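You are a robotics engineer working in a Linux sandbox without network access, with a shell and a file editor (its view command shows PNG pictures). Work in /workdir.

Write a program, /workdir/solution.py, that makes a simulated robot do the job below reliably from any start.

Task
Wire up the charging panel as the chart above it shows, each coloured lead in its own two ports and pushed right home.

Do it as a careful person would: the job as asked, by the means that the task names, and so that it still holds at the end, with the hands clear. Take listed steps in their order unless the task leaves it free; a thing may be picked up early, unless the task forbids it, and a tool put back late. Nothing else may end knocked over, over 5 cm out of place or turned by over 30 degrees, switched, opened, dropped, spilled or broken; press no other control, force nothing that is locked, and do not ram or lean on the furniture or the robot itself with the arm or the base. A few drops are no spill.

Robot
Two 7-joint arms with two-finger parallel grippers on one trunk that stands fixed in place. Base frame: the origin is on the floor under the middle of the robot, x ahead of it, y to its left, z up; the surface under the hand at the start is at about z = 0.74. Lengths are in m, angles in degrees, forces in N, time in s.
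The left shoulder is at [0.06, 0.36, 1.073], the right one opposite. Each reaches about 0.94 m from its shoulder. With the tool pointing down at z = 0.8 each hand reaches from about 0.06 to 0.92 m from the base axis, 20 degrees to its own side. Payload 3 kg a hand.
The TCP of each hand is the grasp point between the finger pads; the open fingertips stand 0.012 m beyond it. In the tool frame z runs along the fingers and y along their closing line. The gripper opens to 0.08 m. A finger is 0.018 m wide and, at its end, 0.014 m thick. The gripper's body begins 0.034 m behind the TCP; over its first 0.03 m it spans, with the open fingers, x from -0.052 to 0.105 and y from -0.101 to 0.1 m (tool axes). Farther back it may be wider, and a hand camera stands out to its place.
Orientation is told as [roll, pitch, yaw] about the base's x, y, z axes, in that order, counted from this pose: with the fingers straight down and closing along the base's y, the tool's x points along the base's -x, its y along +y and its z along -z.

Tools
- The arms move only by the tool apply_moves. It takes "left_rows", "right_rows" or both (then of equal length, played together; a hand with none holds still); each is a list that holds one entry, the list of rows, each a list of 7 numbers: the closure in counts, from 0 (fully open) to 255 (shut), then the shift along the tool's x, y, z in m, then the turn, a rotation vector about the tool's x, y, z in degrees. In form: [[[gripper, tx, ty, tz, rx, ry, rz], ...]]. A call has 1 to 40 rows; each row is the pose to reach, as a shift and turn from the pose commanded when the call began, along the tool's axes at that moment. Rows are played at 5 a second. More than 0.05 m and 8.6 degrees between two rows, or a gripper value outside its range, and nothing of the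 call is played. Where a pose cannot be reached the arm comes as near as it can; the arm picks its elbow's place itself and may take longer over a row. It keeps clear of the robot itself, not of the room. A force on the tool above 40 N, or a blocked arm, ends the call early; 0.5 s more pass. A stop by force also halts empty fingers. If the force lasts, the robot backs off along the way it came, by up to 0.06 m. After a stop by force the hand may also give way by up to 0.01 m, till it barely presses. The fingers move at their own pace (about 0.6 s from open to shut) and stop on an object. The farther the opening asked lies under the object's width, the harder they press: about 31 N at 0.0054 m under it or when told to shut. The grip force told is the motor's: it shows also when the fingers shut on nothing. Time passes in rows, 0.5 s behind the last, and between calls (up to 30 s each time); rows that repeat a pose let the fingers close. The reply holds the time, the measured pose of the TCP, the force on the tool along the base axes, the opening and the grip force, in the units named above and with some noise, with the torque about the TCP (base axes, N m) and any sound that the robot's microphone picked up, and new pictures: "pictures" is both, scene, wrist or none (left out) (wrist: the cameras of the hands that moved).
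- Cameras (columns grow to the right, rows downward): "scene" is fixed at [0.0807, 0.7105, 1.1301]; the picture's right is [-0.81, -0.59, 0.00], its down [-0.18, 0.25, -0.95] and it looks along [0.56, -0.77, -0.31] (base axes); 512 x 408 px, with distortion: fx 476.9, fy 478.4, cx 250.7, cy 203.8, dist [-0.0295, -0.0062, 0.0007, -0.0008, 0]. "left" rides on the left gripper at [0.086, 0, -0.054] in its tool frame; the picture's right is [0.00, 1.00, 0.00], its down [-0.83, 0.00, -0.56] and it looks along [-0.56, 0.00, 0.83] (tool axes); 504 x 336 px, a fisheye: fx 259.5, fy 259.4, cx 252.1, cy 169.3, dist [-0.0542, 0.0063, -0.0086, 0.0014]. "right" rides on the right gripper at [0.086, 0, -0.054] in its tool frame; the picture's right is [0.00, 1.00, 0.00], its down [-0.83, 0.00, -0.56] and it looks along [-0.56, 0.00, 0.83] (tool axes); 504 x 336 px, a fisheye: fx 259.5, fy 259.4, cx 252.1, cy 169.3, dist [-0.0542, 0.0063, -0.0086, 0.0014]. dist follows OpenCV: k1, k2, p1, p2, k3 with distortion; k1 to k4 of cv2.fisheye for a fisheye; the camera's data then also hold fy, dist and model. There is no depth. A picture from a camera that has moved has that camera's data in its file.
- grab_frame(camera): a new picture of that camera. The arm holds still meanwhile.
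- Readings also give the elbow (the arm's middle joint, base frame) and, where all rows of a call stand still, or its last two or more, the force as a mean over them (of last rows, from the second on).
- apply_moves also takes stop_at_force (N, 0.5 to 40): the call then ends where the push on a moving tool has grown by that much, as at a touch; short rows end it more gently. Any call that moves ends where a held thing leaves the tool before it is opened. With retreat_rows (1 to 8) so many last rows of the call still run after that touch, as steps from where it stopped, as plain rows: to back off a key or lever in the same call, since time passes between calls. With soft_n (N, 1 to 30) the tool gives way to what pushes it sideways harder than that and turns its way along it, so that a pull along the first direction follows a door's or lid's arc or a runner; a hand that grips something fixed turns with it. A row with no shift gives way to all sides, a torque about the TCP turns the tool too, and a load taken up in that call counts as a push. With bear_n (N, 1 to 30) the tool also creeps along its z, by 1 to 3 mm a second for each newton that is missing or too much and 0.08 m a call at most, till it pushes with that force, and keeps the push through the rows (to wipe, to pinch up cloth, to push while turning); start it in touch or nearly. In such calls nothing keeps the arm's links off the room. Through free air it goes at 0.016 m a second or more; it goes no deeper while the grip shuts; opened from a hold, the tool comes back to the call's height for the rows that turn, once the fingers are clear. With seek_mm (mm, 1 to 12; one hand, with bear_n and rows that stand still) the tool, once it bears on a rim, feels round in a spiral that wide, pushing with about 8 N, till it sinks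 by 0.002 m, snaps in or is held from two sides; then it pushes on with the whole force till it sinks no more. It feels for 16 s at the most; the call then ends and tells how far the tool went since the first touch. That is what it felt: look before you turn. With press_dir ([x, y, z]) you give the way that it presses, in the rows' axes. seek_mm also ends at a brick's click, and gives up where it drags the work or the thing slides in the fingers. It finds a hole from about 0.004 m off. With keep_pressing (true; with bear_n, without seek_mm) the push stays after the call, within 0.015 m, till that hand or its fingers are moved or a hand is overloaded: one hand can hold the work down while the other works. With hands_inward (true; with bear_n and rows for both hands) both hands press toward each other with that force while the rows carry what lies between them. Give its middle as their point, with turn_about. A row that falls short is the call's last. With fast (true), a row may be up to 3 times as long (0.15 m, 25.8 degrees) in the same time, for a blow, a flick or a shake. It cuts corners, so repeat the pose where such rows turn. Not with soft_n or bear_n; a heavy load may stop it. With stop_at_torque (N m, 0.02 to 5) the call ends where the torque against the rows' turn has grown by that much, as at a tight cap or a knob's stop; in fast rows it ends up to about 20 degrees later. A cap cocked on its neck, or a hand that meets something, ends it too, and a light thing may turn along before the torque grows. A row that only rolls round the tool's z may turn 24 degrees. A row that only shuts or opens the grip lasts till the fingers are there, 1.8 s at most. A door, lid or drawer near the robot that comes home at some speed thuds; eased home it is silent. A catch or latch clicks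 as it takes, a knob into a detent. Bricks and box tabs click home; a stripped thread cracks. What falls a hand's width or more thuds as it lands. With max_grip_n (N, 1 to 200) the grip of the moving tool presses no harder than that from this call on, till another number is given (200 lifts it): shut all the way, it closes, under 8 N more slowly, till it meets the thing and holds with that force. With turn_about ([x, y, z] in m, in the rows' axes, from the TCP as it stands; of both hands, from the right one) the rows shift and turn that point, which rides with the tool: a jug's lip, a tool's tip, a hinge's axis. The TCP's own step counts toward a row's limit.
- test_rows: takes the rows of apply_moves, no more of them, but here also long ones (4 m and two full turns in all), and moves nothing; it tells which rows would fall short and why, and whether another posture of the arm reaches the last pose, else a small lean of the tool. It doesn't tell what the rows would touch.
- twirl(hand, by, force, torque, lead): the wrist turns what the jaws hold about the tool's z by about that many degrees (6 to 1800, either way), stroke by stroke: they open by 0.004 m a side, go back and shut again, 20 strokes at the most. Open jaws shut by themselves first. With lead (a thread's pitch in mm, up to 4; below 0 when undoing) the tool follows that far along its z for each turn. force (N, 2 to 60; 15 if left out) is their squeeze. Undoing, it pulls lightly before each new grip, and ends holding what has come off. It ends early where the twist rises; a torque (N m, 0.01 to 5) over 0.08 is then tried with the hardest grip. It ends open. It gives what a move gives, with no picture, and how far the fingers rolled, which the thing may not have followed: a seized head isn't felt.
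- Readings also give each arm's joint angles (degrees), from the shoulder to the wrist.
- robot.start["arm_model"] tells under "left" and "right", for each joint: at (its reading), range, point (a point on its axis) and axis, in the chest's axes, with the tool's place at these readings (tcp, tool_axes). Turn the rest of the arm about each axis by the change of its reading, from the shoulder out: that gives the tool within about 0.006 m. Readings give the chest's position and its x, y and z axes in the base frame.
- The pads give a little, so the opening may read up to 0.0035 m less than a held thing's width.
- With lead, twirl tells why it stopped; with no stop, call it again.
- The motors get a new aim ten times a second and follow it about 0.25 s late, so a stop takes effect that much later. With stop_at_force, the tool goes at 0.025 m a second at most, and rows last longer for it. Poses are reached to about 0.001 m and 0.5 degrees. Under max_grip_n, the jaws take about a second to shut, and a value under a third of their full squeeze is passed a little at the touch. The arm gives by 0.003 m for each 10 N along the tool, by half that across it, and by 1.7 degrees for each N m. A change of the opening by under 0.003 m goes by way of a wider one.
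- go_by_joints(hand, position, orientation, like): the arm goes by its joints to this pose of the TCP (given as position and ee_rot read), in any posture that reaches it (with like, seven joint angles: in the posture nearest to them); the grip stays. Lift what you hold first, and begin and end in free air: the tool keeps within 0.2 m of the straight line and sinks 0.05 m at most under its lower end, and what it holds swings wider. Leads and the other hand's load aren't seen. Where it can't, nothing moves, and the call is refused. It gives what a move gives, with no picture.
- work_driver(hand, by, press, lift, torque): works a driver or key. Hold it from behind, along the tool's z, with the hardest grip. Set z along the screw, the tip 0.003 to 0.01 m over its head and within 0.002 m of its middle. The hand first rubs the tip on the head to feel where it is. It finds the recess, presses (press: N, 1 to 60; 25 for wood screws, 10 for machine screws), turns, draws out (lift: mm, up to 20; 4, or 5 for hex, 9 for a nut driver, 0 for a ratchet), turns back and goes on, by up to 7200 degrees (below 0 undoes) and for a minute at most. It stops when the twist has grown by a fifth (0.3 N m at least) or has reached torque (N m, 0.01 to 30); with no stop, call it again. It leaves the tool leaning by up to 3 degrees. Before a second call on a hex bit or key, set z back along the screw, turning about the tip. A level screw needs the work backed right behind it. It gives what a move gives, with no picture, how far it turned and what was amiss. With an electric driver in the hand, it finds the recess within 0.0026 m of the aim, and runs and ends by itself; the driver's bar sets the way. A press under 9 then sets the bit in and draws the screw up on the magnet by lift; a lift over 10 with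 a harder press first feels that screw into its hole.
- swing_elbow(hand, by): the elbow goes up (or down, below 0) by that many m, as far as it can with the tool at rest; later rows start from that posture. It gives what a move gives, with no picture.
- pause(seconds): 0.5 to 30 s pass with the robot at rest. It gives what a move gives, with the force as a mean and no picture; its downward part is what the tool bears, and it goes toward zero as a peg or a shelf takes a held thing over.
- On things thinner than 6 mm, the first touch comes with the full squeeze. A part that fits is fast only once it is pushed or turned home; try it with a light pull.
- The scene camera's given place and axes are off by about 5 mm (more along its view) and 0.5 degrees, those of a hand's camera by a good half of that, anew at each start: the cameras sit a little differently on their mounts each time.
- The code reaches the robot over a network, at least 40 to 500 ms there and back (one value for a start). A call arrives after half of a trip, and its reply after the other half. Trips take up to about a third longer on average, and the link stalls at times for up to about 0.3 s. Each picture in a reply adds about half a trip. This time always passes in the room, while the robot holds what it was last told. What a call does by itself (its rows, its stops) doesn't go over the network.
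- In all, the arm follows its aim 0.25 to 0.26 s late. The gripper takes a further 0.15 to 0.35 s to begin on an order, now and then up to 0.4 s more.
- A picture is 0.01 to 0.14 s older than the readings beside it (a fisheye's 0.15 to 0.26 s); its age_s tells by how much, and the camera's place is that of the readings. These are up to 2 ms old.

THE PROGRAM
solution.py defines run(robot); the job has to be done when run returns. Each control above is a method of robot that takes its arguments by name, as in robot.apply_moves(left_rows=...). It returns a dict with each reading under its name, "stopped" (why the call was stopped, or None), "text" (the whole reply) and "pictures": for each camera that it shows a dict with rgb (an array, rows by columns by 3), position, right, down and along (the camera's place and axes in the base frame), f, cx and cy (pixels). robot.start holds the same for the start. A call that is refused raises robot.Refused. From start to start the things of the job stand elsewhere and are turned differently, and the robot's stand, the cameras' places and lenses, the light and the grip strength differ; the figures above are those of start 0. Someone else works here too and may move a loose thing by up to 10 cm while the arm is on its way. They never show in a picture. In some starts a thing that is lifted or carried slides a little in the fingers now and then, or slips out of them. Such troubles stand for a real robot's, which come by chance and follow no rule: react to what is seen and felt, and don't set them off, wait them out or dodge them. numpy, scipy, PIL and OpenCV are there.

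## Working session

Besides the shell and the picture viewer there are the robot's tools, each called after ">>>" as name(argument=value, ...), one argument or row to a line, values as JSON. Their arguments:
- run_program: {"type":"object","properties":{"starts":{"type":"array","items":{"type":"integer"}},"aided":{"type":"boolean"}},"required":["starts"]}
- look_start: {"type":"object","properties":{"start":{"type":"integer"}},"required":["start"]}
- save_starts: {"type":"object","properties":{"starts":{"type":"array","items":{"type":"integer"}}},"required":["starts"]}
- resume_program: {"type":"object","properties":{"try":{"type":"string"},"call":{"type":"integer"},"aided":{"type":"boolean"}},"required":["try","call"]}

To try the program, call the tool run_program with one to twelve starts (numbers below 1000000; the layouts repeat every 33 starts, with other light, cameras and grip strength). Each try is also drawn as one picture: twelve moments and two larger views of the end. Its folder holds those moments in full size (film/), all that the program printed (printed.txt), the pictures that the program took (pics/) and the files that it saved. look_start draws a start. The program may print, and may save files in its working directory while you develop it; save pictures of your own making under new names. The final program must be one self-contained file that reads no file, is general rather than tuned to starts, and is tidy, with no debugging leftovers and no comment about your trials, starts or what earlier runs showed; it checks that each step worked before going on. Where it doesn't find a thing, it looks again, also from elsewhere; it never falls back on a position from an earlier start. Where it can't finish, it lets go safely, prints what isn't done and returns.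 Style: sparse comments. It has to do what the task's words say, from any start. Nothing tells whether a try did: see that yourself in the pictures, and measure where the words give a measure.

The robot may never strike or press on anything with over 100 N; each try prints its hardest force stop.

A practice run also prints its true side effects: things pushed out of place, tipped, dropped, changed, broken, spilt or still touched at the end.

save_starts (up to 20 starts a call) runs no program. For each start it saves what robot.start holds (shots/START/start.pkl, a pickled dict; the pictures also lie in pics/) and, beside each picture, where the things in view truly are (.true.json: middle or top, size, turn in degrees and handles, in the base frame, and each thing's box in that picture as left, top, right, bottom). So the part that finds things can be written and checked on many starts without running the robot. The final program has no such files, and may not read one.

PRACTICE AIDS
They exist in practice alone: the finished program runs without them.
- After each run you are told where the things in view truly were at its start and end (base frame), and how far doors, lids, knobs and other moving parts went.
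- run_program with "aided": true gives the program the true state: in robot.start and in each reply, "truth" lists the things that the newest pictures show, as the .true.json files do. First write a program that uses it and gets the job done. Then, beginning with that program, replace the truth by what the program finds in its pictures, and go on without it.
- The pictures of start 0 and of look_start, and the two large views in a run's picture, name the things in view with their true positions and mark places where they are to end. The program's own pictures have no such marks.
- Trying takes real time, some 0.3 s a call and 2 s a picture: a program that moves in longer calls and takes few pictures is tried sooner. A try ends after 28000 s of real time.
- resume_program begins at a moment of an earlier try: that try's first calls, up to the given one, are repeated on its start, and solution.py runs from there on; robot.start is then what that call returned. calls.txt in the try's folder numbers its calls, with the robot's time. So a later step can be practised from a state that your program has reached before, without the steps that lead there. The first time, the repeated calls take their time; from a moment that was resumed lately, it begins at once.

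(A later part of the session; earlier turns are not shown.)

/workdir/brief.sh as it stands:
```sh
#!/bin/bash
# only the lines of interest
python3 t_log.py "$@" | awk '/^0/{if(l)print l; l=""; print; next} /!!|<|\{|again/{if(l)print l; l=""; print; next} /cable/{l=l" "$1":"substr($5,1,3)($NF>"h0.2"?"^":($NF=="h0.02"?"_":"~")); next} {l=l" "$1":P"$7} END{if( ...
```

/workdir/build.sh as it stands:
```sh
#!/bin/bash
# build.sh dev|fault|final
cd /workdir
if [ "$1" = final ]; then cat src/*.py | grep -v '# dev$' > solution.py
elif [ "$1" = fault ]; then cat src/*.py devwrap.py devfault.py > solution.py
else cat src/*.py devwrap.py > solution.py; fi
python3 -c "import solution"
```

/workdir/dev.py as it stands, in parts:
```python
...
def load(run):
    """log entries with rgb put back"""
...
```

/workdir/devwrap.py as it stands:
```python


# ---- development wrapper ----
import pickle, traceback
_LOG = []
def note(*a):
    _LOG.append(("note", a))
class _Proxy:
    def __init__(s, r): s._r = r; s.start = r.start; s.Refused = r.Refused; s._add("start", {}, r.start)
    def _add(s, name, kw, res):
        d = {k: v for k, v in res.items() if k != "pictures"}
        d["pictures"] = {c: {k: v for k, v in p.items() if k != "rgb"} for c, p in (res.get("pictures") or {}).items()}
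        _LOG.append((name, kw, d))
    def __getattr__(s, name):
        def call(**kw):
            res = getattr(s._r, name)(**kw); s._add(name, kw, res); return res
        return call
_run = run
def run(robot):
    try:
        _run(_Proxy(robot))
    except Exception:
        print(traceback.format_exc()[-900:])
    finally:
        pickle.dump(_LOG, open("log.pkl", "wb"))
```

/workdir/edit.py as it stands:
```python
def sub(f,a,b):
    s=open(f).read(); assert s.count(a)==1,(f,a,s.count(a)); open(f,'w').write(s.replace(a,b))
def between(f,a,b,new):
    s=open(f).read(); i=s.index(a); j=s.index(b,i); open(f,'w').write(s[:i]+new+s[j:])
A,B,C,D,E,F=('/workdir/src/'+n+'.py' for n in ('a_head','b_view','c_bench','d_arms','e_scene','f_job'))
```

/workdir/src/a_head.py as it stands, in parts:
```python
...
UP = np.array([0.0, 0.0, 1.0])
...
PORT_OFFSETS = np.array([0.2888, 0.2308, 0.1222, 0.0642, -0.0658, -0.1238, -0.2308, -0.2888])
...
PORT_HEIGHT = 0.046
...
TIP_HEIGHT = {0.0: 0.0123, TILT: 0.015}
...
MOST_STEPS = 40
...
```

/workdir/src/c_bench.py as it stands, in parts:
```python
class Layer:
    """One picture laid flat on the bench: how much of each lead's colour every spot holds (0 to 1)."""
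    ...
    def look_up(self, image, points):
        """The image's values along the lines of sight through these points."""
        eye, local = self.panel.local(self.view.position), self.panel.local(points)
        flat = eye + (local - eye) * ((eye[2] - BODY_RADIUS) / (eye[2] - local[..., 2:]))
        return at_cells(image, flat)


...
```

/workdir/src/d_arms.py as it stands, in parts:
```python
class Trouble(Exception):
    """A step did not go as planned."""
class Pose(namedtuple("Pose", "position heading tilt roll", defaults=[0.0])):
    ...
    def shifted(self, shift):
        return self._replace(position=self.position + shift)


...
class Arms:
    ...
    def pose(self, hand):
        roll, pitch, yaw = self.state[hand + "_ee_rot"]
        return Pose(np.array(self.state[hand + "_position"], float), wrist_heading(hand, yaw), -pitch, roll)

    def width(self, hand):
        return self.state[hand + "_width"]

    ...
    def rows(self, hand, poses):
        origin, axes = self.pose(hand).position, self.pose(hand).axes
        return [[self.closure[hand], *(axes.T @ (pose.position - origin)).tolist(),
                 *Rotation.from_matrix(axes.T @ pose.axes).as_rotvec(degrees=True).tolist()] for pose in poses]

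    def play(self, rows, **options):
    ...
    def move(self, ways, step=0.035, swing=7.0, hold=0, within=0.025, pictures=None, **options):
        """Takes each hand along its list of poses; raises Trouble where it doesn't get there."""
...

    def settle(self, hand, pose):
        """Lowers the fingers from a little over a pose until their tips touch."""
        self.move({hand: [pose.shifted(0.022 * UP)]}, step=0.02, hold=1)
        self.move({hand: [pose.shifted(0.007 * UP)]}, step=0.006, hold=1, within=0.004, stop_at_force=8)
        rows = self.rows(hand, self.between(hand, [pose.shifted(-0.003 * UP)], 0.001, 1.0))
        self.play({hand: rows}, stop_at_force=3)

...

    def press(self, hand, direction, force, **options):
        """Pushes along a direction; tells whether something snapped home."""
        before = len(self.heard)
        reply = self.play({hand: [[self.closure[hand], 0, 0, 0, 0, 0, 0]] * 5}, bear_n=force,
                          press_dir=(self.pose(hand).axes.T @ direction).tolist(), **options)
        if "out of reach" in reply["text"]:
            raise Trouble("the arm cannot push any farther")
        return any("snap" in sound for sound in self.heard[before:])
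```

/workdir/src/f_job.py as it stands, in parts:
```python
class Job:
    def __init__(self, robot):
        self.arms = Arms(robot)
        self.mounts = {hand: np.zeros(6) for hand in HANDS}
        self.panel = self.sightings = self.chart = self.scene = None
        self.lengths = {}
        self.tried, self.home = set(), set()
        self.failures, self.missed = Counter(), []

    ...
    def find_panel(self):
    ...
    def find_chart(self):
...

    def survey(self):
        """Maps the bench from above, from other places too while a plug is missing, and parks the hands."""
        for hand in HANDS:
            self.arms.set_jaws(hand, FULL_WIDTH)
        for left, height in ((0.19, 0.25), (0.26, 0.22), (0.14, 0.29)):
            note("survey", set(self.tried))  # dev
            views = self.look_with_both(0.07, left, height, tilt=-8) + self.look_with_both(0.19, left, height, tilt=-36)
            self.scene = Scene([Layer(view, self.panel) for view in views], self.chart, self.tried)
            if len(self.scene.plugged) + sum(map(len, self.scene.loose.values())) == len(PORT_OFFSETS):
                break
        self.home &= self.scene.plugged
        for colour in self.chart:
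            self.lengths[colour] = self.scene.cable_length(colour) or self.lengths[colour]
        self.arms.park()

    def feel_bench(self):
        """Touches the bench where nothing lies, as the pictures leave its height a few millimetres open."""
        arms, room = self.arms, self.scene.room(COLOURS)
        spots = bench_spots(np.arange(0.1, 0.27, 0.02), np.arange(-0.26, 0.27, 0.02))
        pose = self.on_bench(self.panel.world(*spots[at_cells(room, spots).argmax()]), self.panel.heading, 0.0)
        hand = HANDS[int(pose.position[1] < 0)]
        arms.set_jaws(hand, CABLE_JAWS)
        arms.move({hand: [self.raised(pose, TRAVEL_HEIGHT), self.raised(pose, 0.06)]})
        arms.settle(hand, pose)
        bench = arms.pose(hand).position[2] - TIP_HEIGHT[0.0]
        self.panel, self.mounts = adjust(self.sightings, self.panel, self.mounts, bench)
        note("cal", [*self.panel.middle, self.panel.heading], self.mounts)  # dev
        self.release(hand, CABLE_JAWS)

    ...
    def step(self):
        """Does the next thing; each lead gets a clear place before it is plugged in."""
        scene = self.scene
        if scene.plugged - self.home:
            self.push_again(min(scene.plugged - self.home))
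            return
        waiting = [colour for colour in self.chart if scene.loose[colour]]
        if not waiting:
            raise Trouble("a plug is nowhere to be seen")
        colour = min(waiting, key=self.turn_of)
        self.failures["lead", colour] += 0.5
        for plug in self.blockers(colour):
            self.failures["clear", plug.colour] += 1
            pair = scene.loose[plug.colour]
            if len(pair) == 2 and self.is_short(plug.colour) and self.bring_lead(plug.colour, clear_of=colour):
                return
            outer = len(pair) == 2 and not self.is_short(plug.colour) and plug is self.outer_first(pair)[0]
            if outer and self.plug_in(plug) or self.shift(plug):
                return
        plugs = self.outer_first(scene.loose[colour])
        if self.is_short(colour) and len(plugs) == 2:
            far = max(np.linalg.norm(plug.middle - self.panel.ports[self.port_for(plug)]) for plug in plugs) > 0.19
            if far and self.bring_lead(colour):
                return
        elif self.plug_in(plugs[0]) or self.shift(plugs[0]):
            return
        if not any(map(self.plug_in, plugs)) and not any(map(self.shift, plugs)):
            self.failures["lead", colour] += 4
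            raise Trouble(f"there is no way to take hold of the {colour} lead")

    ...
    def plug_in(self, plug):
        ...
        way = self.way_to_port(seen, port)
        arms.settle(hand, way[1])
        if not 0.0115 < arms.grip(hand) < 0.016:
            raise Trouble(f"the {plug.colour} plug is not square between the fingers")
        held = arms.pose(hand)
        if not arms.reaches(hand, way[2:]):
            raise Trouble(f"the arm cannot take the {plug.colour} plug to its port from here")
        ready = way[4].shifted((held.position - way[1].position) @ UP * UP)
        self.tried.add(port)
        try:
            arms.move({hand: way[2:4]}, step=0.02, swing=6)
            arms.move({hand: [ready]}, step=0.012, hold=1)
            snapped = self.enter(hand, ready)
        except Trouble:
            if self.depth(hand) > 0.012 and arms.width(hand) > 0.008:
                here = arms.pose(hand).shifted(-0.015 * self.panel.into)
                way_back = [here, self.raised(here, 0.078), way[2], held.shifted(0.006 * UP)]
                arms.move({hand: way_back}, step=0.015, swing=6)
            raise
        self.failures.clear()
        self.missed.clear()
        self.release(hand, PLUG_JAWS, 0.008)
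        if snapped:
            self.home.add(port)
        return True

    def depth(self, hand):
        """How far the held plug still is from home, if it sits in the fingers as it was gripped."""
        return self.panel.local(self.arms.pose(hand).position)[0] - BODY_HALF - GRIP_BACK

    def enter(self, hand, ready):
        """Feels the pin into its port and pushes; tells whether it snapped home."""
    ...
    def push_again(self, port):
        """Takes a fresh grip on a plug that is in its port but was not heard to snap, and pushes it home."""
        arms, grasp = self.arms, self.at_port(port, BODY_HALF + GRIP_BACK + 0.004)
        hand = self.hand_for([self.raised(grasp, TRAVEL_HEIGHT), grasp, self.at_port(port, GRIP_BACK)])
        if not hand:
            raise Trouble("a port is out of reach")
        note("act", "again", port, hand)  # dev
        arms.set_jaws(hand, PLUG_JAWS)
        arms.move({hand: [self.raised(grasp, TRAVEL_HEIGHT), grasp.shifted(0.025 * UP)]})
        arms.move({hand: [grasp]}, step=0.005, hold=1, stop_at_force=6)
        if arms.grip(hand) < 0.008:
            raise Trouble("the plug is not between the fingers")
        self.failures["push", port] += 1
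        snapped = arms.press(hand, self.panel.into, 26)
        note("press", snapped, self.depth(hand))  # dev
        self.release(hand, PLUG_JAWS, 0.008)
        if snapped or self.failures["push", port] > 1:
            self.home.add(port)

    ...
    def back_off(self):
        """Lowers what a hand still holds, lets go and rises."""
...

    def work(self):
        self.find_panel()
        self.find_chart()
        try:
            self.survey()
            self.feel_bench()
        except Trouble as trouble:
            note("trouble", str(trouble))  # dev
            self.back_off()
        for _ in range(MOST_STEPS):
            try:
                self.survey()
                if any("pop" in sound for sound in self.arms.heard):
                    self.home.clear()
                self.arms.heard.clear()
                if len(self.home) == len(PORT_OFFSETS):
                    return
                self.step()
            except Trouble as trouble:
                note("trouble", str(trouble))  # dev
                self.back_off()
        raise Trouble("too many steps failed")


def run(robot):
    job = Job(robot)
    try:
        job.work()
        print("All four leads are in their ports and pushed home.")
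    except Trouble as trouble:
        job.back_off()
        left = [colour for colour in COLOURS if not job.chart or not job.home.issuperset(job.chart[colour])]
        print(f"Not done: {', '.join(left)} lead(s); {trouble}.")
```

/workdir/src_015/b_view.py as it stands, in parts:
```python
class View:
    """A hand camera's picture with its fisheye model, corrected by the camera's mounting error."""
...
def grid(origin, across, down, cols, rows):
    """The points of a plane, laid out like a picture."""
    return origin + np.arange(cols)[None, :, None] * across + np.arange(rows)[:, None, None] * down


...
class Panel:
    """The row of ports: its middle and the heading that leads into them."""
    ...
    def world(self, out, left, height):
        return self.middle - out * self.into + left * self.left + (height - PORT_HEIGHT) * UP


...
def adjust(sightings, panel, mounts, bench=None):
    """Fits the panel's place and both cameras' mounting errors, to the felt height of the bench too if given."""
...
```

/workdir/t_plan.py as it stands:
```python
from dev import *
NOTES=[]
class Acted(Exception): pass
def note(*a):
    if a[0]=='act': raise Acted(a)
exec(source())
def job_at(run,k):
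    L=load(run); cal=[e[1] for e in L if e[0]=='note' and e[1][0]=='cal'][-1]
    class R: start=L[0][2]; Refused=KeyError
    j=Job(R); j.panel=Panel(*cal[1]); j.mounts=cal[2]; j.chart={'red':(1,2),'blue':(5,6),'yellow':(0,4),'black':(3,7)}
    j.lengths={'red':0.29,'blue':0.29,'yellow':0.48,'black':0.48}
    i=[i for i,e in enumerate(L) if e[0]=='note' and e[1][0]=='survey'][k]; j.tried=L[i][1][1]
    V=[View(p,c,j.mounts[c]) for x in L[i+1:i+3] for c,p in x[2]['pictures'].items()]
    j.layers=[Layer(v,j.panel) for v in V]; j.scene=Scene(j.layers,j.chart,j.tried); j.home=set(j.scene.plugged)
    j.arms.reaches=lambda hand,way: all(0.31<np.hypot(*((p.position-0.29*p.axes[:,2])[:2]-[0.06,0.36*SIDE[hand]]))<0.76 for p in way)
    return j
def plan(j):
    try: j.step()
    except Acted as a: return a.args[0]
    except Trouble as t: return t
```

```bash
cd /workdir && for s in 1 9 29 30; do python3 t_log.py 016_start$s | cut -c1-230 | head -12; done
```

```text
016_start1 1380s Not done: red, blue, yellow, black lead(s); too many steps failed. 
 #1 c20 t60 cable yellow l [0.12 0.14]->[0.29 0.06] h0.07
 #2 c36 t102 cable red l [ 0.26 -0.02]->[0.25 0.18] h0.28
 #3 c52 t148 plug red left 1 fit1.00(1.7 0.5 -1.8 -0) !! DROP w0.014 at [0.69, 0.25, 0.82] !! dropped
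 #4 c70 t189 plug red left 1 fit1.00(2.2 -0.0 -2.0 -0) !! DROP w0.014 at [0.73, 0.26, 0.8] !! dropped
 #5 c89 t234 plug red left 2 fit1.00(2.4 -0.4 -1.8 -0) !! DROP w0.014 at [0.71, 0.14, 0.82] !! dropped
 #6 c107 t280 plug red left 1 fit0.96(1.1 -0.0 -1.6 2) !! DROP w0.014 at [0.74, 0.25, 0.79] !! dropped
 #7 c126 t325 again 1 left !! the plug is not between the fingers
 #8 c137 t355 again 1 left !! the plug is not between the fingers
 #9 c148 t384 again 1 left !! the plug is not between the fingers
 #10 c159 t416 again 1 left !! the plug is not between the fingers
 #11 c170 t446 again 1 left !! the plug is not between the fingers
016_start9 1357s Not done: red, blue, yellow, black lead(s); too many steps failed. 
 #1 c20 t55 cable black r [ 0.19 -0.13]->[0.31 0.04] h0.07 !! DROP w0.003 at [0.58, -0.21, 0.81] !! dropped
 #2 c37 t96 cable black r [ 0.23 -0.09]->[0.33 0.04] h0.08 !! DROP w0.003 at [0.57, -0.21, 0.81] !! dropped
 #3 c54 t138 cable black r [ 0.24 -0.08]->[0.34 0.04] h0.10
 #4 c70 t176 cable blue r [0.23 0.07]->[ 0.25 -0.18] h0.29
 #5 c86 t222 plug blue right 6 fit0.83(2.6 1.0 -1.5 1) [snap -2.8]
 #6 c105 t265 plug blue right 5 fit0.90(0.6 0.6 -0.3 0) !! DROP w0.014 at [0.73, -0.25, 0.8] !! dropped
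 #7 c124 t307 again 5 right !! the plug is not between the fingers
 #8 c135 t340 again 5 right !! the plug is not between the fingers
 #9 c146 t370 again 5 right !! the plug is not between the fingers
 #10 c157 t402 again 5 right !! the plug is not between the fingers
 #11 c168 t434 again 5 right !! the plug is not between the fingers
016_start29 1333s Not done: red, blue, yellow, black lead(s); too many steps failed. 
 #1 c19 t60 plug yellow left 0 fit1.00(0.6 -0.2 -0.4 0) !! DROP w0.014 at [0.69, 0.26, 0.79] !! dropped
 #2 c38 t104 again 0 left !! the plug is not between the fingers
 #3 c49 t137 again 0 left !! the plug is not between the fingers
 #4 c60 t170 again 0 left !! the plug is not between the fingers
 #5 c71 t202 again 0 left !! the plug is not between the fingers
 #6 c82 t233 again 0 left !! the plug is not between the fingers
 #7 c93 t265 again 0 left !! the plug is not between the fingers
 #8 c104 t298 again 0 left !! the plug is not between the fingers
 #9 c115 t328 again 0 left !! the plug is not between the fingers
 #10 c126 t359 again 0 left !! the plug is not between the fingers
 #11 c137 t392 again 0 left !! the plug is not between the fingers
016_start30 1355s Not done: red, blue, yellow, black lead(s); too many steps failed. 
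 #1 c20 t58 cable yellow l [0.11 0.2 ]->[0.12 0.27] h0.07
 #2 c36 t98 cable red l [ 0.28 -0.07]->[0.25 0.18] h0.28
 #3 c52 t146 plug red left 1 fit1.00(0.8 0.9 -1.4 0) !! DROP w0.013 at [0.69, 0.3, 0.79] !! dropped
 #4 c71 t192 again 1 left !! the plug is not between the fingers
 #5 c82 t223 again 1 left !! the plug is not between the fingers
 #6 c93 t255 again 1 left !! the plug is not between the fingers
 #7 c104 t286 again 1 left !! the plug is not between the fingers
 #8 c115 t318 again 1 left !! the plug is not between the fingers
 #9 c126 t351 again 1 left !! the plug is not between the fingers
 #10 c137 t384 again 1 left !! the plug is not between the fingers
 #11 c148 t416 again 1 left !! the plug is not between the fingers
```

```bash
cd /workdir && for s in 0 3 6 15 19 24; do ./brief.sh 016_start$s | sed 's/!! dropped//; s/fit[0-9.]*([^)]*)//; s/ c[0-9]* t[0-9]*//' | cut -c1-200; done
```

```text
016_start0 923s All four leads are in their ports and pushed home. 
 #1 cable black r [ 0.19 -0.19]->[ 0.31 -0.08] h0.07 !! DROP w0.003 at [0.45, -0.0, 0.81] 
 #2:red^ #3:blu^ #4:P6
 #5 plug blue right 5  !! DROP w0.014 at [0.64, -0.06, 0.79] 
 #6 plug blue right 5  {heard: thud} !! DROP w0.014 at [0.66, -0.05, 0.82] 
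 #7 cable blue r [ 0.1  -0.12]->[ 0.13 -0.07] h0.07 !! DROP w0.002 at [0.65, -0.05, 0.79] 
 #8 again 6 right [no 2.9]
 #9 again 6 right [no 3.2]
 #10:P5
 #11 cable yellow l [0.19 0.18]->[0.19 0.06] h0.07 !! stopped in row 3 (left hand): the force on the tool changed by as much as was asked; the c
 #12:P1 #13:red~ #14:yel_ #15:yel~ #16:red_ #17:P2 #18:P0
 #19 plug yellow left 4  !! DROP w0.013 at [0.66, 0.01, 0.82]  Ul
 #20:P4 #21:P7 #22:P3
016_start3 881s All four leads are in their ports and pushed home. 
 #1:yel~ #2:red^ #3:P1 #4:P2 #5:bla~
 #6 cable blue r [0.24 0.1 ]->[ 0.25 -0.18] h0.28 !! DROP w0.003 at [0.56, 0.07, 1.01] 
 #7:blu^ #8:P6 #9:P5 #10:bla~ #11:P0 #12:yel~ #13:P4
 #14 cable black r [ 0.15 -0.32]->[ 0.16 -0.31] h0.08 !! DROP w0.003 at [0.65, -0.35, 0.8] 
 #15:bla~ #16:P7
 #17 plug black right 3  !! DROP w0.014 at [0.73, 0.04, 0.8] 
 #18:bla~ #19:P3
016_start6 922s All four leads are in their ports and pushed home.  Ur
 #1:yel~ #2:red^ #3:P1 #4:P2
 #5 plug black right 7  !! DROP w0.014 at [0.54, -0.34, 0.82]  Ur
 #6 plug black right 7  !! DROP w0.014 at [0.55, -0.35, 0.8]  Ur
 #7:bla~ #8:blu^ #9:P6 #10:P5 #11:P7
 #12 plug black right 3  !! DROP w0.014 at [0.6, -0.2, 0.79]  Ur
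 #13:P3
 #14 cable yellow l [0.28 0.34]->[0.36 0.25] h0.02 !! DROP w0.003 at [0.4, 0.14, 0.76] 
 #15:yel~ #16:P0
 #17 plug yellow right 4  !! DROP w0.014 at [0.65, -0.16, 0.82] 
 #18:P4
016_start15 1002s All four leads are in their ports and pushed home. 
 #1:yel~
 #2 cable black r [ 0.13 -0.19]->[ 0.12 -0.09] h0.07 !! DROP w0.003 at [0.62, -0.32, 0.79] 
 #3 cable black r [ 0.14 -0.19]->[ 0.14 -0.25] h0.08 !! DROP w0.003 at [0.61, -0.38, 0.79] 
 #4 cable blue r [0.2  0.15]->[ 0.25 -0.14] h0.28 <row 1 (right hand): the force on the tool > !! DROP w0.003 at [0.55, 0.02, 0.95] 
 #5 plug blue right 5  !! DROP w0.014 at [0.69, -0.25, 0.8]  Ur
 #6:red^ #7:P1 #8:P2 #9:blu^
 #10 plug blue right 6  !! DROP w0.014 at [0.69, -0.36, 0.79] 
 #11 plug blue right 6  !! the blue plug is not where it was
 #12:P5 #13:P6
 #14 plug yellow left 0  <row 9 (left hand): the force on the tool p> [snap -1.9]
 #15:P4 #16:bla_ #17:P7 #18:bla~ #19:P3
 #20 again 3 right [snap 1.0]
016_start19 840s All four leads are in their ports and pushed home. 
 #1:yel~
 #2 cable red l [ 0.24 -0.05]->[0.25 0.2 ] h0.28 {heard: thud} !! DROP w0.003 at [0.64, 0.05, 1.02] 
 #3 cable red l [ 0.24 -0.03]->[0.25 0.21] h0.28 {heard: thud} !! DROP w0.003 at [0.65, 0.06, 1.03]  !! there is no way to take hold of the red lead
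 #5:bla~ #6:blu^
 #7 plug blue right 6  !! DROP w0.014 at [0.7, -0.3, 0.82] 
 #8:P6 #9:P5
 #10 cable red l [0.13 0.08]->[0.23 0.08] h0.09 !! DROP w0.003 at [0.6, 0.02, 0.84] 
 #11 cable red l [0.14 0.02]->[0.25 0.16] h0.28 !! DROP w0.003 at [0.57, 0.08, 0.78] 
 #12 plug red left 1  <row 10 (left hand): the force on the tool > [snap -3.0]
 #13:P2 #14:P7 #15:P3 #16:P0 #17:P4
016_start24 1045s All four leads are in their ports and pushed home. 
 #1:yel~ #2:bla~ #3:blu^
 #4 cable red l [0.29 0.02]->[0.25 0.17] h0.28 !! DROP w0.003 at [0.61, 0.19, 0.9] 
 #5:P1 #6:P2 #7:P6
 #8 plug blue right 5  {heard: thud} !! DROP w0.013 at [0.64, -0.11, 0.82] 
 #9:P5 #10:P7 #11:P3 #12:yel~
 #13 plug yellow left 0  !! DROP w0.014 at [0.69, 0.31, 0.79] 
 #14 plug yellow left 0  !! DROP w0.014 at [0.69, 0.31, 0.79] 
 #15:yel~
 #16 plug yellow left 0  !! DROP w0.014 at [0.69, 0.31, 0.79] 
 #17:P0
 #18 plug yellow left 4  !! the arm cannot take the yellow plug to its port from here
 #19 plug yellow left 4  !! the arm cannot take the yellow plug to its port from here
 #20 cable yellow l [0.32 0.14]->[0.27 0.04] h0.07 <row 9 (left hand): the force on the tool p>
 #21:yel~ #22:P4
```

```bash
cd /workdir && cat > /tmp/acc.py <<'E'
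import pickle,glob,numpy as np
from scipy.spatial.transform import Rotation as R
D=np.diag([-1,1,-1.])
res={}
stops=[]
for d in sorted(glob.glob('runs/01[456]_*')):
    L=[e for e in pickle.load(open(d+'/log.pkl','rb')) if e[0] not in('note','test_rows')]
    for i in range(1,len(L)):
        n,kw,r=L[i]
        if n!='apply_moves': continue
        hs=[h for h in('left','right') if h+'_rows' in kw]
        if len(hs)!=1: continue
        h=hs[0]; p=L[i-1][2]; rows=kw[h+'_rows'][0]
        A=R.from_euler('xyz',p[h+'_ee_rot'],degrees=True).as_matrix()@D
        goal=np.array(p[h+'_position'])+A@np.array(rows[-1][1:4]); err=1e3*(np.array(r[h+'_position'])-goal)
        if 'passed its limit' in (r['stopped'] or ''): stops.append((d[5:],i,kw.get('stop_at_force'),rows[0][0],np.round(r[h+'_position'],4).tolist(),np.round(r[h+'_ee_rot']).tolist()))
        if kw.get('stop_at_force')==8 and not r['stopped']: res.setdefault('to7',[]).append(err)
        if kw.get('stop_at_force')==3: res.setdefault('touch'+str(round(abs(r[h+'_ee_rot'][1])/28)),[]).append(np.r_[err[:2],1e3*(r[h+'_position'][2]-0.74)])
        if rows[0][0]==255 and L[i-1][1].get('stop_at_force')==3: res.setdefault('grip',[]).append(err); res.setdefault('gripz'+str(round(abs(r[h+'_ee_rot'][1])/28)),[]).append(np.r_[0,0,1e3*(r[h+'_position'][2]-0.74)])
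        if np.abs(rows[-1][1:]).max()==0 and 'bear_n' not in kw: res.setdefault('still',[]).append(err)
for k,v in res.items():
    v=np.array(v); print(k,len(v),'mean',v.mean(0).round(2),'sd',v.std(0).round(2),'z range',np.percentile(v[:,2],[0,2,98,100]).round(2))
for s in stops: print(s)
E
python3 /tmp/acc.py; python3 t_log.py 016_start15 | tail -2
```

```text
to7 467 mean [0.01 0.03 0.04] sd [0.65 0.67 0.67] z range [-2.   -1.2   1.57  2.6 ]
touch0 206 mean [4.000e-02 1.000e-02 1.237e+01] sd [0.54 0.57 0.12] z range [12.1 12.1 12.6 12.7]
still 652 mean [ 0.   -0.    0.02] sd [0.15 0.13 0.18] z range [-1.  -0.4  0.4  1.3]
grip 434 mean [ 0.04  0.02 -0.24] sd [0.34 0.38 0.45] z range [-0.9 -0.8  0.6  0.8]
gripz0 173 mean [ 0.    0.   12.81] sd [0.   0.   0.46] z range [12.1 12.2 13.5 14.1]
touch1 261 mean [-0.05  0.08 15.09] sd [0.6  0.62 0.12] z range [14.8 14.9 15.3 15.5]
gripz1 261 mean [ 0.   0.  15.4] sd [0.   0.   0.45] z range [14.8  14.9  16.28 16.3 ]
('014_start20', 237, 3, 168.93750000000003, [0.6026, -0.1445, 0.7553], [0.0, -28.0, 21.0])
('014_start22', 168, None, 255.0, [0.6978, -0.3832, 0.7552], [-0.0, -28.0, -8.0])
('015_start31', 39, None, 255.0, [0.4653, -0.166, 0.7527], [0.0, 0.0, -88.0])
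('016_start15', 70, None, 255.0, [0.5473, 0.0217, 0.7522], [0.0, 0.0, 88.0])
('016_start15', 230, 3, 168.93750000000003, [0.6724, 0.1713, 0.7551], [-0.0, -28.0, 7.0])
('016_start19', 184, 3, 168.93750000000003, [0.6964, 0.1364, 0.7551], [-0.0, -28.0, 3.0])
('016_start24', 329, 3, 197.625, [0.4264, 0.1579, 0.7524], [0.0, 0.0, -70.0])
 #19 c337 t903 plug black right 3 fit1.00(0.3 0.3 -0.5 -1) [no 2.6] [no 2.3]
 #20 c357 t968 again 3 right [snap 1.0]
```

```bash
cd /workdir && cat > /tmp/inport.py <<'E'
import sys; sys.path.insert(0,'/workdir')
from t_plan import *
from multiprocessing import Pool
CH={'red':(1,2),'blue':(5,6),'yellow':(0,4),'black':(3,7)}
def one(run):
    L=load(run); cal=[e[1] for e in L if e[0]=='note' and e[1][0]=='cal'][-1]; panel=Panel(*cal[1]); out=[]
    idx=[i for i,e in enumerate(L) if e[0]=='note' and e[1][0]=='survey']
    if 'Not done' in open(f'runs/{run}/printed.txt').read(): idx=idx[:9]
    for k,i in enumerate(idx):
        if k%2 and run[:3]!='016': continue
        V=[View(p,c,cal[2][c]) for x in L[i+1:i+3] for c,p in x[2]['pictures'].items()]
        layers=[Layer(v,panel) for v in V]; T=[t for x in L[i+1:i+3] for t in x[2]['truth']]
        for colour,ports in CH.items():
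            for port in ports:
                truth=any(t['name']==colour+' banana plug' and np.linalg.norm(t['centre']-panel.ports[port])<0.015 for t in T)
                corner=panel.world(0.042,PORT_OFFSETS[port]-0.008,PORT_HEIGHT); pts=grid(corner,0.001*panel.left,-0.003*panel.into,17,6)
                row=[]
                for l in layers:
                    row.append((np.linalg.norm(l.view.position-panel.ports[port]),l.look_up(l.seen,pts).min(),l.look_up(l.shares[colour],pts).max(1).mean()))
                out.append((run,k,port,truth,row))
    return out
if __name__=='__main__':
    runs=[os.path.basename(d) for d in sorted(glob.glob('runs/016_*')+glob.glob('runs/014_start2*')+glob.glob('runs/014_start18'))]
    with Pool(6) as p: res=sum(p.map(one,runs),[])
    pickle.dump(res,open('/tmp/inport.pkl','wb'))
E
sed -i '1a import os' /tmp/inport.py; nproc; time OMP_NUM_THREADS=1 python3 /tmp/inport.py; python3 - <<'E'
import pickle,numpy as np
res=pickle.load(open('/tmp/inport.pkl','rb'))
for port in range(8):
    P=np.array([r[4] for r in res if r[2]==port and r[3]]); N=np.array([r[4] for r in res if r[2]==port and not r[3]])
    print(port,len(P),'dist',P[:,:,0].mean(0).round(2),'seen',(P[:,:,1]>0.99).mean(0).round(1),'min share',P[:,:,2].min(0).round(2))
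for r in res:
    a=np.array(r[4])
    if not r[3] and a[a[:,0].argmin(),2]>0.35: print(r[:3],a[:,2].round(2))
E
```

```text
2
0 56 dist [0.57 0.32 0.61 0.39] seen [0. 1. 0. 0.] min share [0.05 0.6  0.31 0.63]
1 131 dist [0.52 0.31 0.56 0.38] seen [1. 1. 0. 0.] min share [0.32 0.79 0.49 0.56]
2 111 dist [0.44 0.31 0.49 0.38] seen [1. 1. 0. 0.] min share [0.69 0.75 0.58 0.65]
3 39 dist [0.4  0.33 0.45 0.4 ] seen [1. 1. 0. 0.] min share [0.66 0.73 0.   0.42]
4 26 dist [0.33 0.4  0.39 0.45] seen [1. 1. 0. 0.] min share [0.64 0.54 0.62 0.  ]
5 91 dist [0.31 0.44 0.38 0.49] seen [1. 1. 0. 0.] min share [0.7  0.53 0.61 0.47]
6 111 dist [0.31 0.52 0.38 0.56] seen [1. 1. 0. 0.] min share [0.76 0.39 0.6  0.38]
7 53 dist [0.32 0.57 0.39 0.61] seen [1. 0. 0. 0.] min share [0.82 0.   0.67 0.  ]
('014_start20', 6, 7) [0.51 0.   0.03 0.  ]
('014_start20', 8, 7) [0.39 0.   0.01 0.  ]
('014_start20', 10, 7) [0.49 0.   0.02 0.  ]
('014_start20', 14, 7) [0.46 0.   0.03 0.  ]
('016_start1', 5, 1) [0.02 0.37 0.08 0.09]
('016_start1', 7, 1) [0.02 1.   0.07 0.84]
('016_start1', 7, 2) [0.07 0.39 0.07 0.09]
('016_start1', 8, 1) [0.01 1.   0.08 0.79]
('016_start1', 8, 2) [0.06 0.4  0.08 0.08]
('016_start15', 11, 6) [0.37 0.   0.03 0.01]
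('016_start15', 12, 6) [0.36 0.   0.06 0.  ]
('016_start19', 0, 3) [0.   0.4  0.08 0.14]
('016_start19', 1, 3) [0.   0.45 0.27 0.11]
('016_start29', 2, 0) [0.05 0.97 0.08 0.74]
('016_start29', 3, 0) [0.06 1.   0.09 0.71]
('016_start29', 4, 0) [0.06 0.96 0.09 0.74]
('016_start29', 5, 0) [0.05 0.98 0.1  0.71]
('016_start29', 6, 0) [0.06 0.95 0.09 0.72]
('016_start29', 7, 0) [0.05 0.97 0.1  0.74]
('016_start29', 8, 0) [0.05 0.97 0.09 0.67]
('016_start30', 4, 1) [0.05 0.48 0.12 0.18]
('016_start30', 5, 1) [0.07 0.47 0.12 0.17]
('016_start30', 6, 1) [0.05 0.49 0.12 0.2 ]
('016_start30', 7, 1) [0.04 0.47 0.11 0.15]
('016_start30', 8, 1) [0.05 0.49 0.11 0.16]
('016_start9', 7, 5) [1.   0.   0.74 0.  ]
('016_start9', 8, 5) [1.   0.   0.73 0.  ]
real	0m58.776s
user	1m48.890s
sys	0m5.921s
```

```bash
cd /workdir && cat > /tmp/e2.py <<'E'
from edit import *
between(D,'    def settle(self','    def press(','''    def creep(self, hand, pose):
        """Goes slowly to a pose; tells whether the fingers touched something first."""
        poses = self.between(hand, [pose], 0.001, 1.0)[:38]
        return bool(self.play({hand: self.rows(hand, poses + poses[-1:])}, stop_at_force=3)["stopped"])

    def settle(self, hand, pose):
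        """Lowers the fingers from a little over a pose on the bench until their tips are just off it."""
        self.move({hand: [pose.shifted(0.022 * UP)]}, step=0.02, hold=1)
        self.move({hand: [pose.shifted(0.005 * UP)]}, step=0.006, hold=1, within=0.004, stop_at_force=8)
        for clearance in (0.0012, 0.0008, 0.0006):
            if self.creep(hand, pose.shifted(clearance * UP)) or (self.pose(hand).position - pose.position)[2] < 0.0012:
                break

    def grip(self, hand):
        """Shuts the fingers, and again if a force stop halted them."""
        self.closure[hand] = 255.0
        for _ in range(2):
            if not self.play({hand: [[255.0, 0, 0, 0, 0, 0, 0]] * 4})["stopped"]:
                break
        return self.width(hand)

''')
sub(F,'''        arms.settle(hand, pose)
        bench = arms.pose(hand).position[2] - TIP_HEIGHT[0.0]
        self.panel, self.mounts = adjust(self.sightings, self.panel, self.mounts, bench)
''','''        arms.move({hand: [pose.shifted(0.012 * UP)]}, step=0.01, hold=1, stop_at_force=8)
        if not arms.creep(hand, pose.shifted(-0.01 * UP)):
            raise Trouble("the bench was not felt")
        self.bench = arms.pose(hand).position[2] - TIP_HEIGHT[0.0]
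        self.panel, self.mounts = adjust(self.sightings, self.panel, self.mounts, self.bench)
''')
sub(F,'self.panel = self.sightings = self.chart = self.scene = None','self.panel = self.sightings = self.bench = self.chart = self.scene = None')
sub(F,'''    def survey(self):
''','''    def survey(self, places=((0.19, 0.25), (0.26, 0.22), (0.14, 0.29))):
''')
sub(F,'for left, height in ((0.19, 0.25), (0.26, 0.22), (0.14, 0.29)):','for left, height in places:')
sub(F,'''        self.home &= self.scene.plugged
''','''        self.home &= self.scene.plugged
        if any("pop" in sound for sound in self.arms.heard):
            self.home.clear()
        self.arms.heard.clear()
''')
between(F,'    def work(self):','\n\ndef run(','''    def is_done(self):
        """Looks once more from another place, as a plug that lies below its port can pass for one in it."""
        if len(self.home) == len(PORT_OFFSETS):
            self.survey(places=[(0.32, 0.25)])
        return len(self.home) == len(PORT_OFFSETS)

    def work(self):
        self.find_panel()
        self.find_chart()
        last = None
        for _ in range(MOST_STEPS):
            try:
                self.survey()
                if self.bench is None:
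                    self.feel_bench()
                elif len(self.home) < len(PORT_OFFSETS):
                    self.step()
                elif self.looks_done():
                    return
            except Trouble as trouble:
                note("trouble", str(trouble))  # dev
                last = trouble
                self.back_off()
        raise Trouble(f"too many steps failed, the last because {last}")
''')
between(F,'    def is_done(self):','    def work(self):','''    def looks_done(self):
        """Looks once more from another place, as a plug that lies below its port can pass for one in it."""
        self.survey(places=[(0.32, 0.25)])
        return len(self.home) == len(PORT_OFFSETS)

''')
sub(F,'''        self.tried.add(port)
        try:
            arms.move({hand: way[2:4]}, step=0.02, swing=6)
            arms.move({hand: [ready]}, step=0.012, hold=1)
            snapped = self.enter(hand, ready)
        except Trouble:
            if self.depth(hand) > 0.012 and arms.width(hand) > 0.008:
''','''        try:
            arms.move({hand: way[2:4]}, step=0.02, swing=6)
            arms.move({hand: [ready]}, step=0.012, hold=1)
            self.tried.add(port)
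            snapped = self.enter(hand, ready)
        except Trouble:
            if self.depth(hand) > 0.012 and arms.width(hand) > 0.008:
                self.tried.discard(port)
''')
sub(F,'''        if arms.grip(hand) < 0.008:
            raise Trouble("the plug is not between the fingers")
''','''        if arms.grip(hand) < 0.008:
            self.tried.discard(port)
            raise Trouble("there is no plug in the port")
''')
E
PYTHONPATH=/workdir python3 /tmp/e2.py; awk 'length>120{print FILENAME":"FNR": "length}' src/*.py; ./build.sh fault; sed -n '/def plug_in/,/# The whole job/p' src/f_job.py
```

```text
    def plug_in(self, plug):
        """Picks a plug up and pushes it into its port; False if it can't be gripped as it lies."""
        arms, scene, port = self.arms, self.scene, self.port_for(plug)
        way = self.way_to_port(plug, port)
        if self.failures["grip", port] >= 2:
            self.failures["grip", port] = 0
            return False
        crowded = scene.is_crowded(plug.colour, plug.at(-0.01), plug.heading, 0.012, PLUG_JAWS)
        if crowded or scene.lying_over(plug, 0.03):
            return False
        hand = scene.is_clear(*way[1:4]) and self.hand_for(way)
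        if not hand:
            return False
        note("act", "plug", plug.colour, hand, port)  # dev
        self.failures["grip", port] += 1
        arms.set_jaws(hand, PLUG_JAWS)
        arms.move({hand: way[:1]}, step=0.045, swing=8)
        views = self.look({hand: self.raised(way[1], 0.12)}) + self.look({hand: self.raised(way[1], 0.065)})
        seen = fit_plug(plug, [Layer(view, self.panel) for view in views])
        note("fit", tuple(plug), tuple(seen))  # dev
        if seen.score < 0.6 or np.linalg.norm(seen.middle - plug.middle) > 0.008:
            raise Trouble(f"the {plug.colour} plug is not where it was")
        way = self.way_to_port(seen, port)
        arms.settle(hand, way[1])
        if not 0.0115 < arms.grip(hand) < 0.016:
            raise Trouble(f"the {plug.colour} plug is not square between the fingers")
        held = arms.pose(hand)
        if not arms.reaches(hand, way[2:]):
            raise Trouble(f"the arm cannot take the {plug.colour} plug to its port from here")
        ready = way[4].shifted((held.position - way[1].position) @ UP * UP)
        try:
            arms.move({hand: way[2:4]}, step=0.02, swing=6)
            arms.move({hand: [ready]}, step=0.012, hold=1)
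            self.tried.add(port)
            snapped = self.enter(hand, ready)
        except Trouble:
            if self.depth(hand) > 0.012 and arms.width(hand) > 0.008:
                self.tried.discard(port)
                here = arms.pose(hand).shifted(-0.015 * self.panel.into)
                way_back = [here, self.raised(here, 0.078), way[2], held.shifted(0.006 * UP)]
                arms.move({hand: way_back}, step=0.015, swing=6)
            raise
        self.failures.clear()
        self.missed.clear()
        self.release(hand, PLUG_JAWS, 0.008)
        if snapped:
            self.home.add(port)
        return True

    def depth(self, hand):
        """How far the held plug still is from home, if it sits in the fingers as it was gripped."""
        return self.panel.local(self.arms.pose(hand).position)[0] - BODY_HALF - GRIP_BACK

    def enter(self, hand, ready):
        """Feels the pin into its port and pushes; tells whether it snapped home."""
        arms = self.arms
        for spiral in (5, 9):
            if arms.width(hand) < 0.008:
                raise Trouble("the plug slipped away")
            arms.move({hand: [ready]}, step=0.006, hold=1, within=0.004)
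            snapped = arms.press(hand, self.panel.into, 16, seek_mm=spiral)
            note("press", snapped, self.depth(hand))  # dev
            if not snapped and self.depth(hand) < 0.012:
                snapped = arms.press(hand, self.panel.into, 26)
                note("press", snapped, self.depth(hand))  # dev
            if snapped or self.depth(hand) < 0.01:
                return snapped
            arms.move({hand: [arms.pose(hand).shifted(-0.012 * self.panel.into)]}, step=0.006)
        raise Trouble("the plug did not go in")

    def push_again(self, port):
        """Takes a fresh grip on a plug that is in its port but was not heard to snap, and pushes it home."""
        arms, grasp = self.arms, self.at_port(port, BODY_HALF + GRIP_BACK + 0.004)
        hand = self.hand_for([self.raised(grasp, TRAVEL_HEIGHT), grasp, self.at_port(port, GRIP_BACK)])
        if not hand:
            raise Trouble("a port is out of reach")
        note("act", "again", port, hand)  # dev
        arms.set_jaws(hand, PLUG_JAWS)
        arms.move({hand: [self.raised(grasp, TRAVEL_HEIGHT), grasp.shifted(0.025 * UP)]})
        arms.move({hand: [grasp]}, step=0.005, hold=1, stop_at_force=6)
        if arms.grip(hand) < 0.008:
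            self.tried.discard(port)
            raise Trouble("there is no plug in the port")
        self.failures["push", port] += 1
        snapped = arms.press(hand, self.panel.into, 26)
        note("press", snapped, self.depth(hand))  # dev
        self.release(hand, PLUG_JAWS, 0.008)
        if snapped or self.failures["push", port] > 1:
            self.home.add(port)

    # The whole job
```

```bash
cd /workdir && python3 - <<'E'
from edit import *
sub(F,'''        if not waiting:
            raise Trouble''','''        if not waiting:
            self.tried.update(range(len(PORT_OFFSETS)))
            raise Trouble''')
E
./build.sh fault
```

```text
(no output)
```

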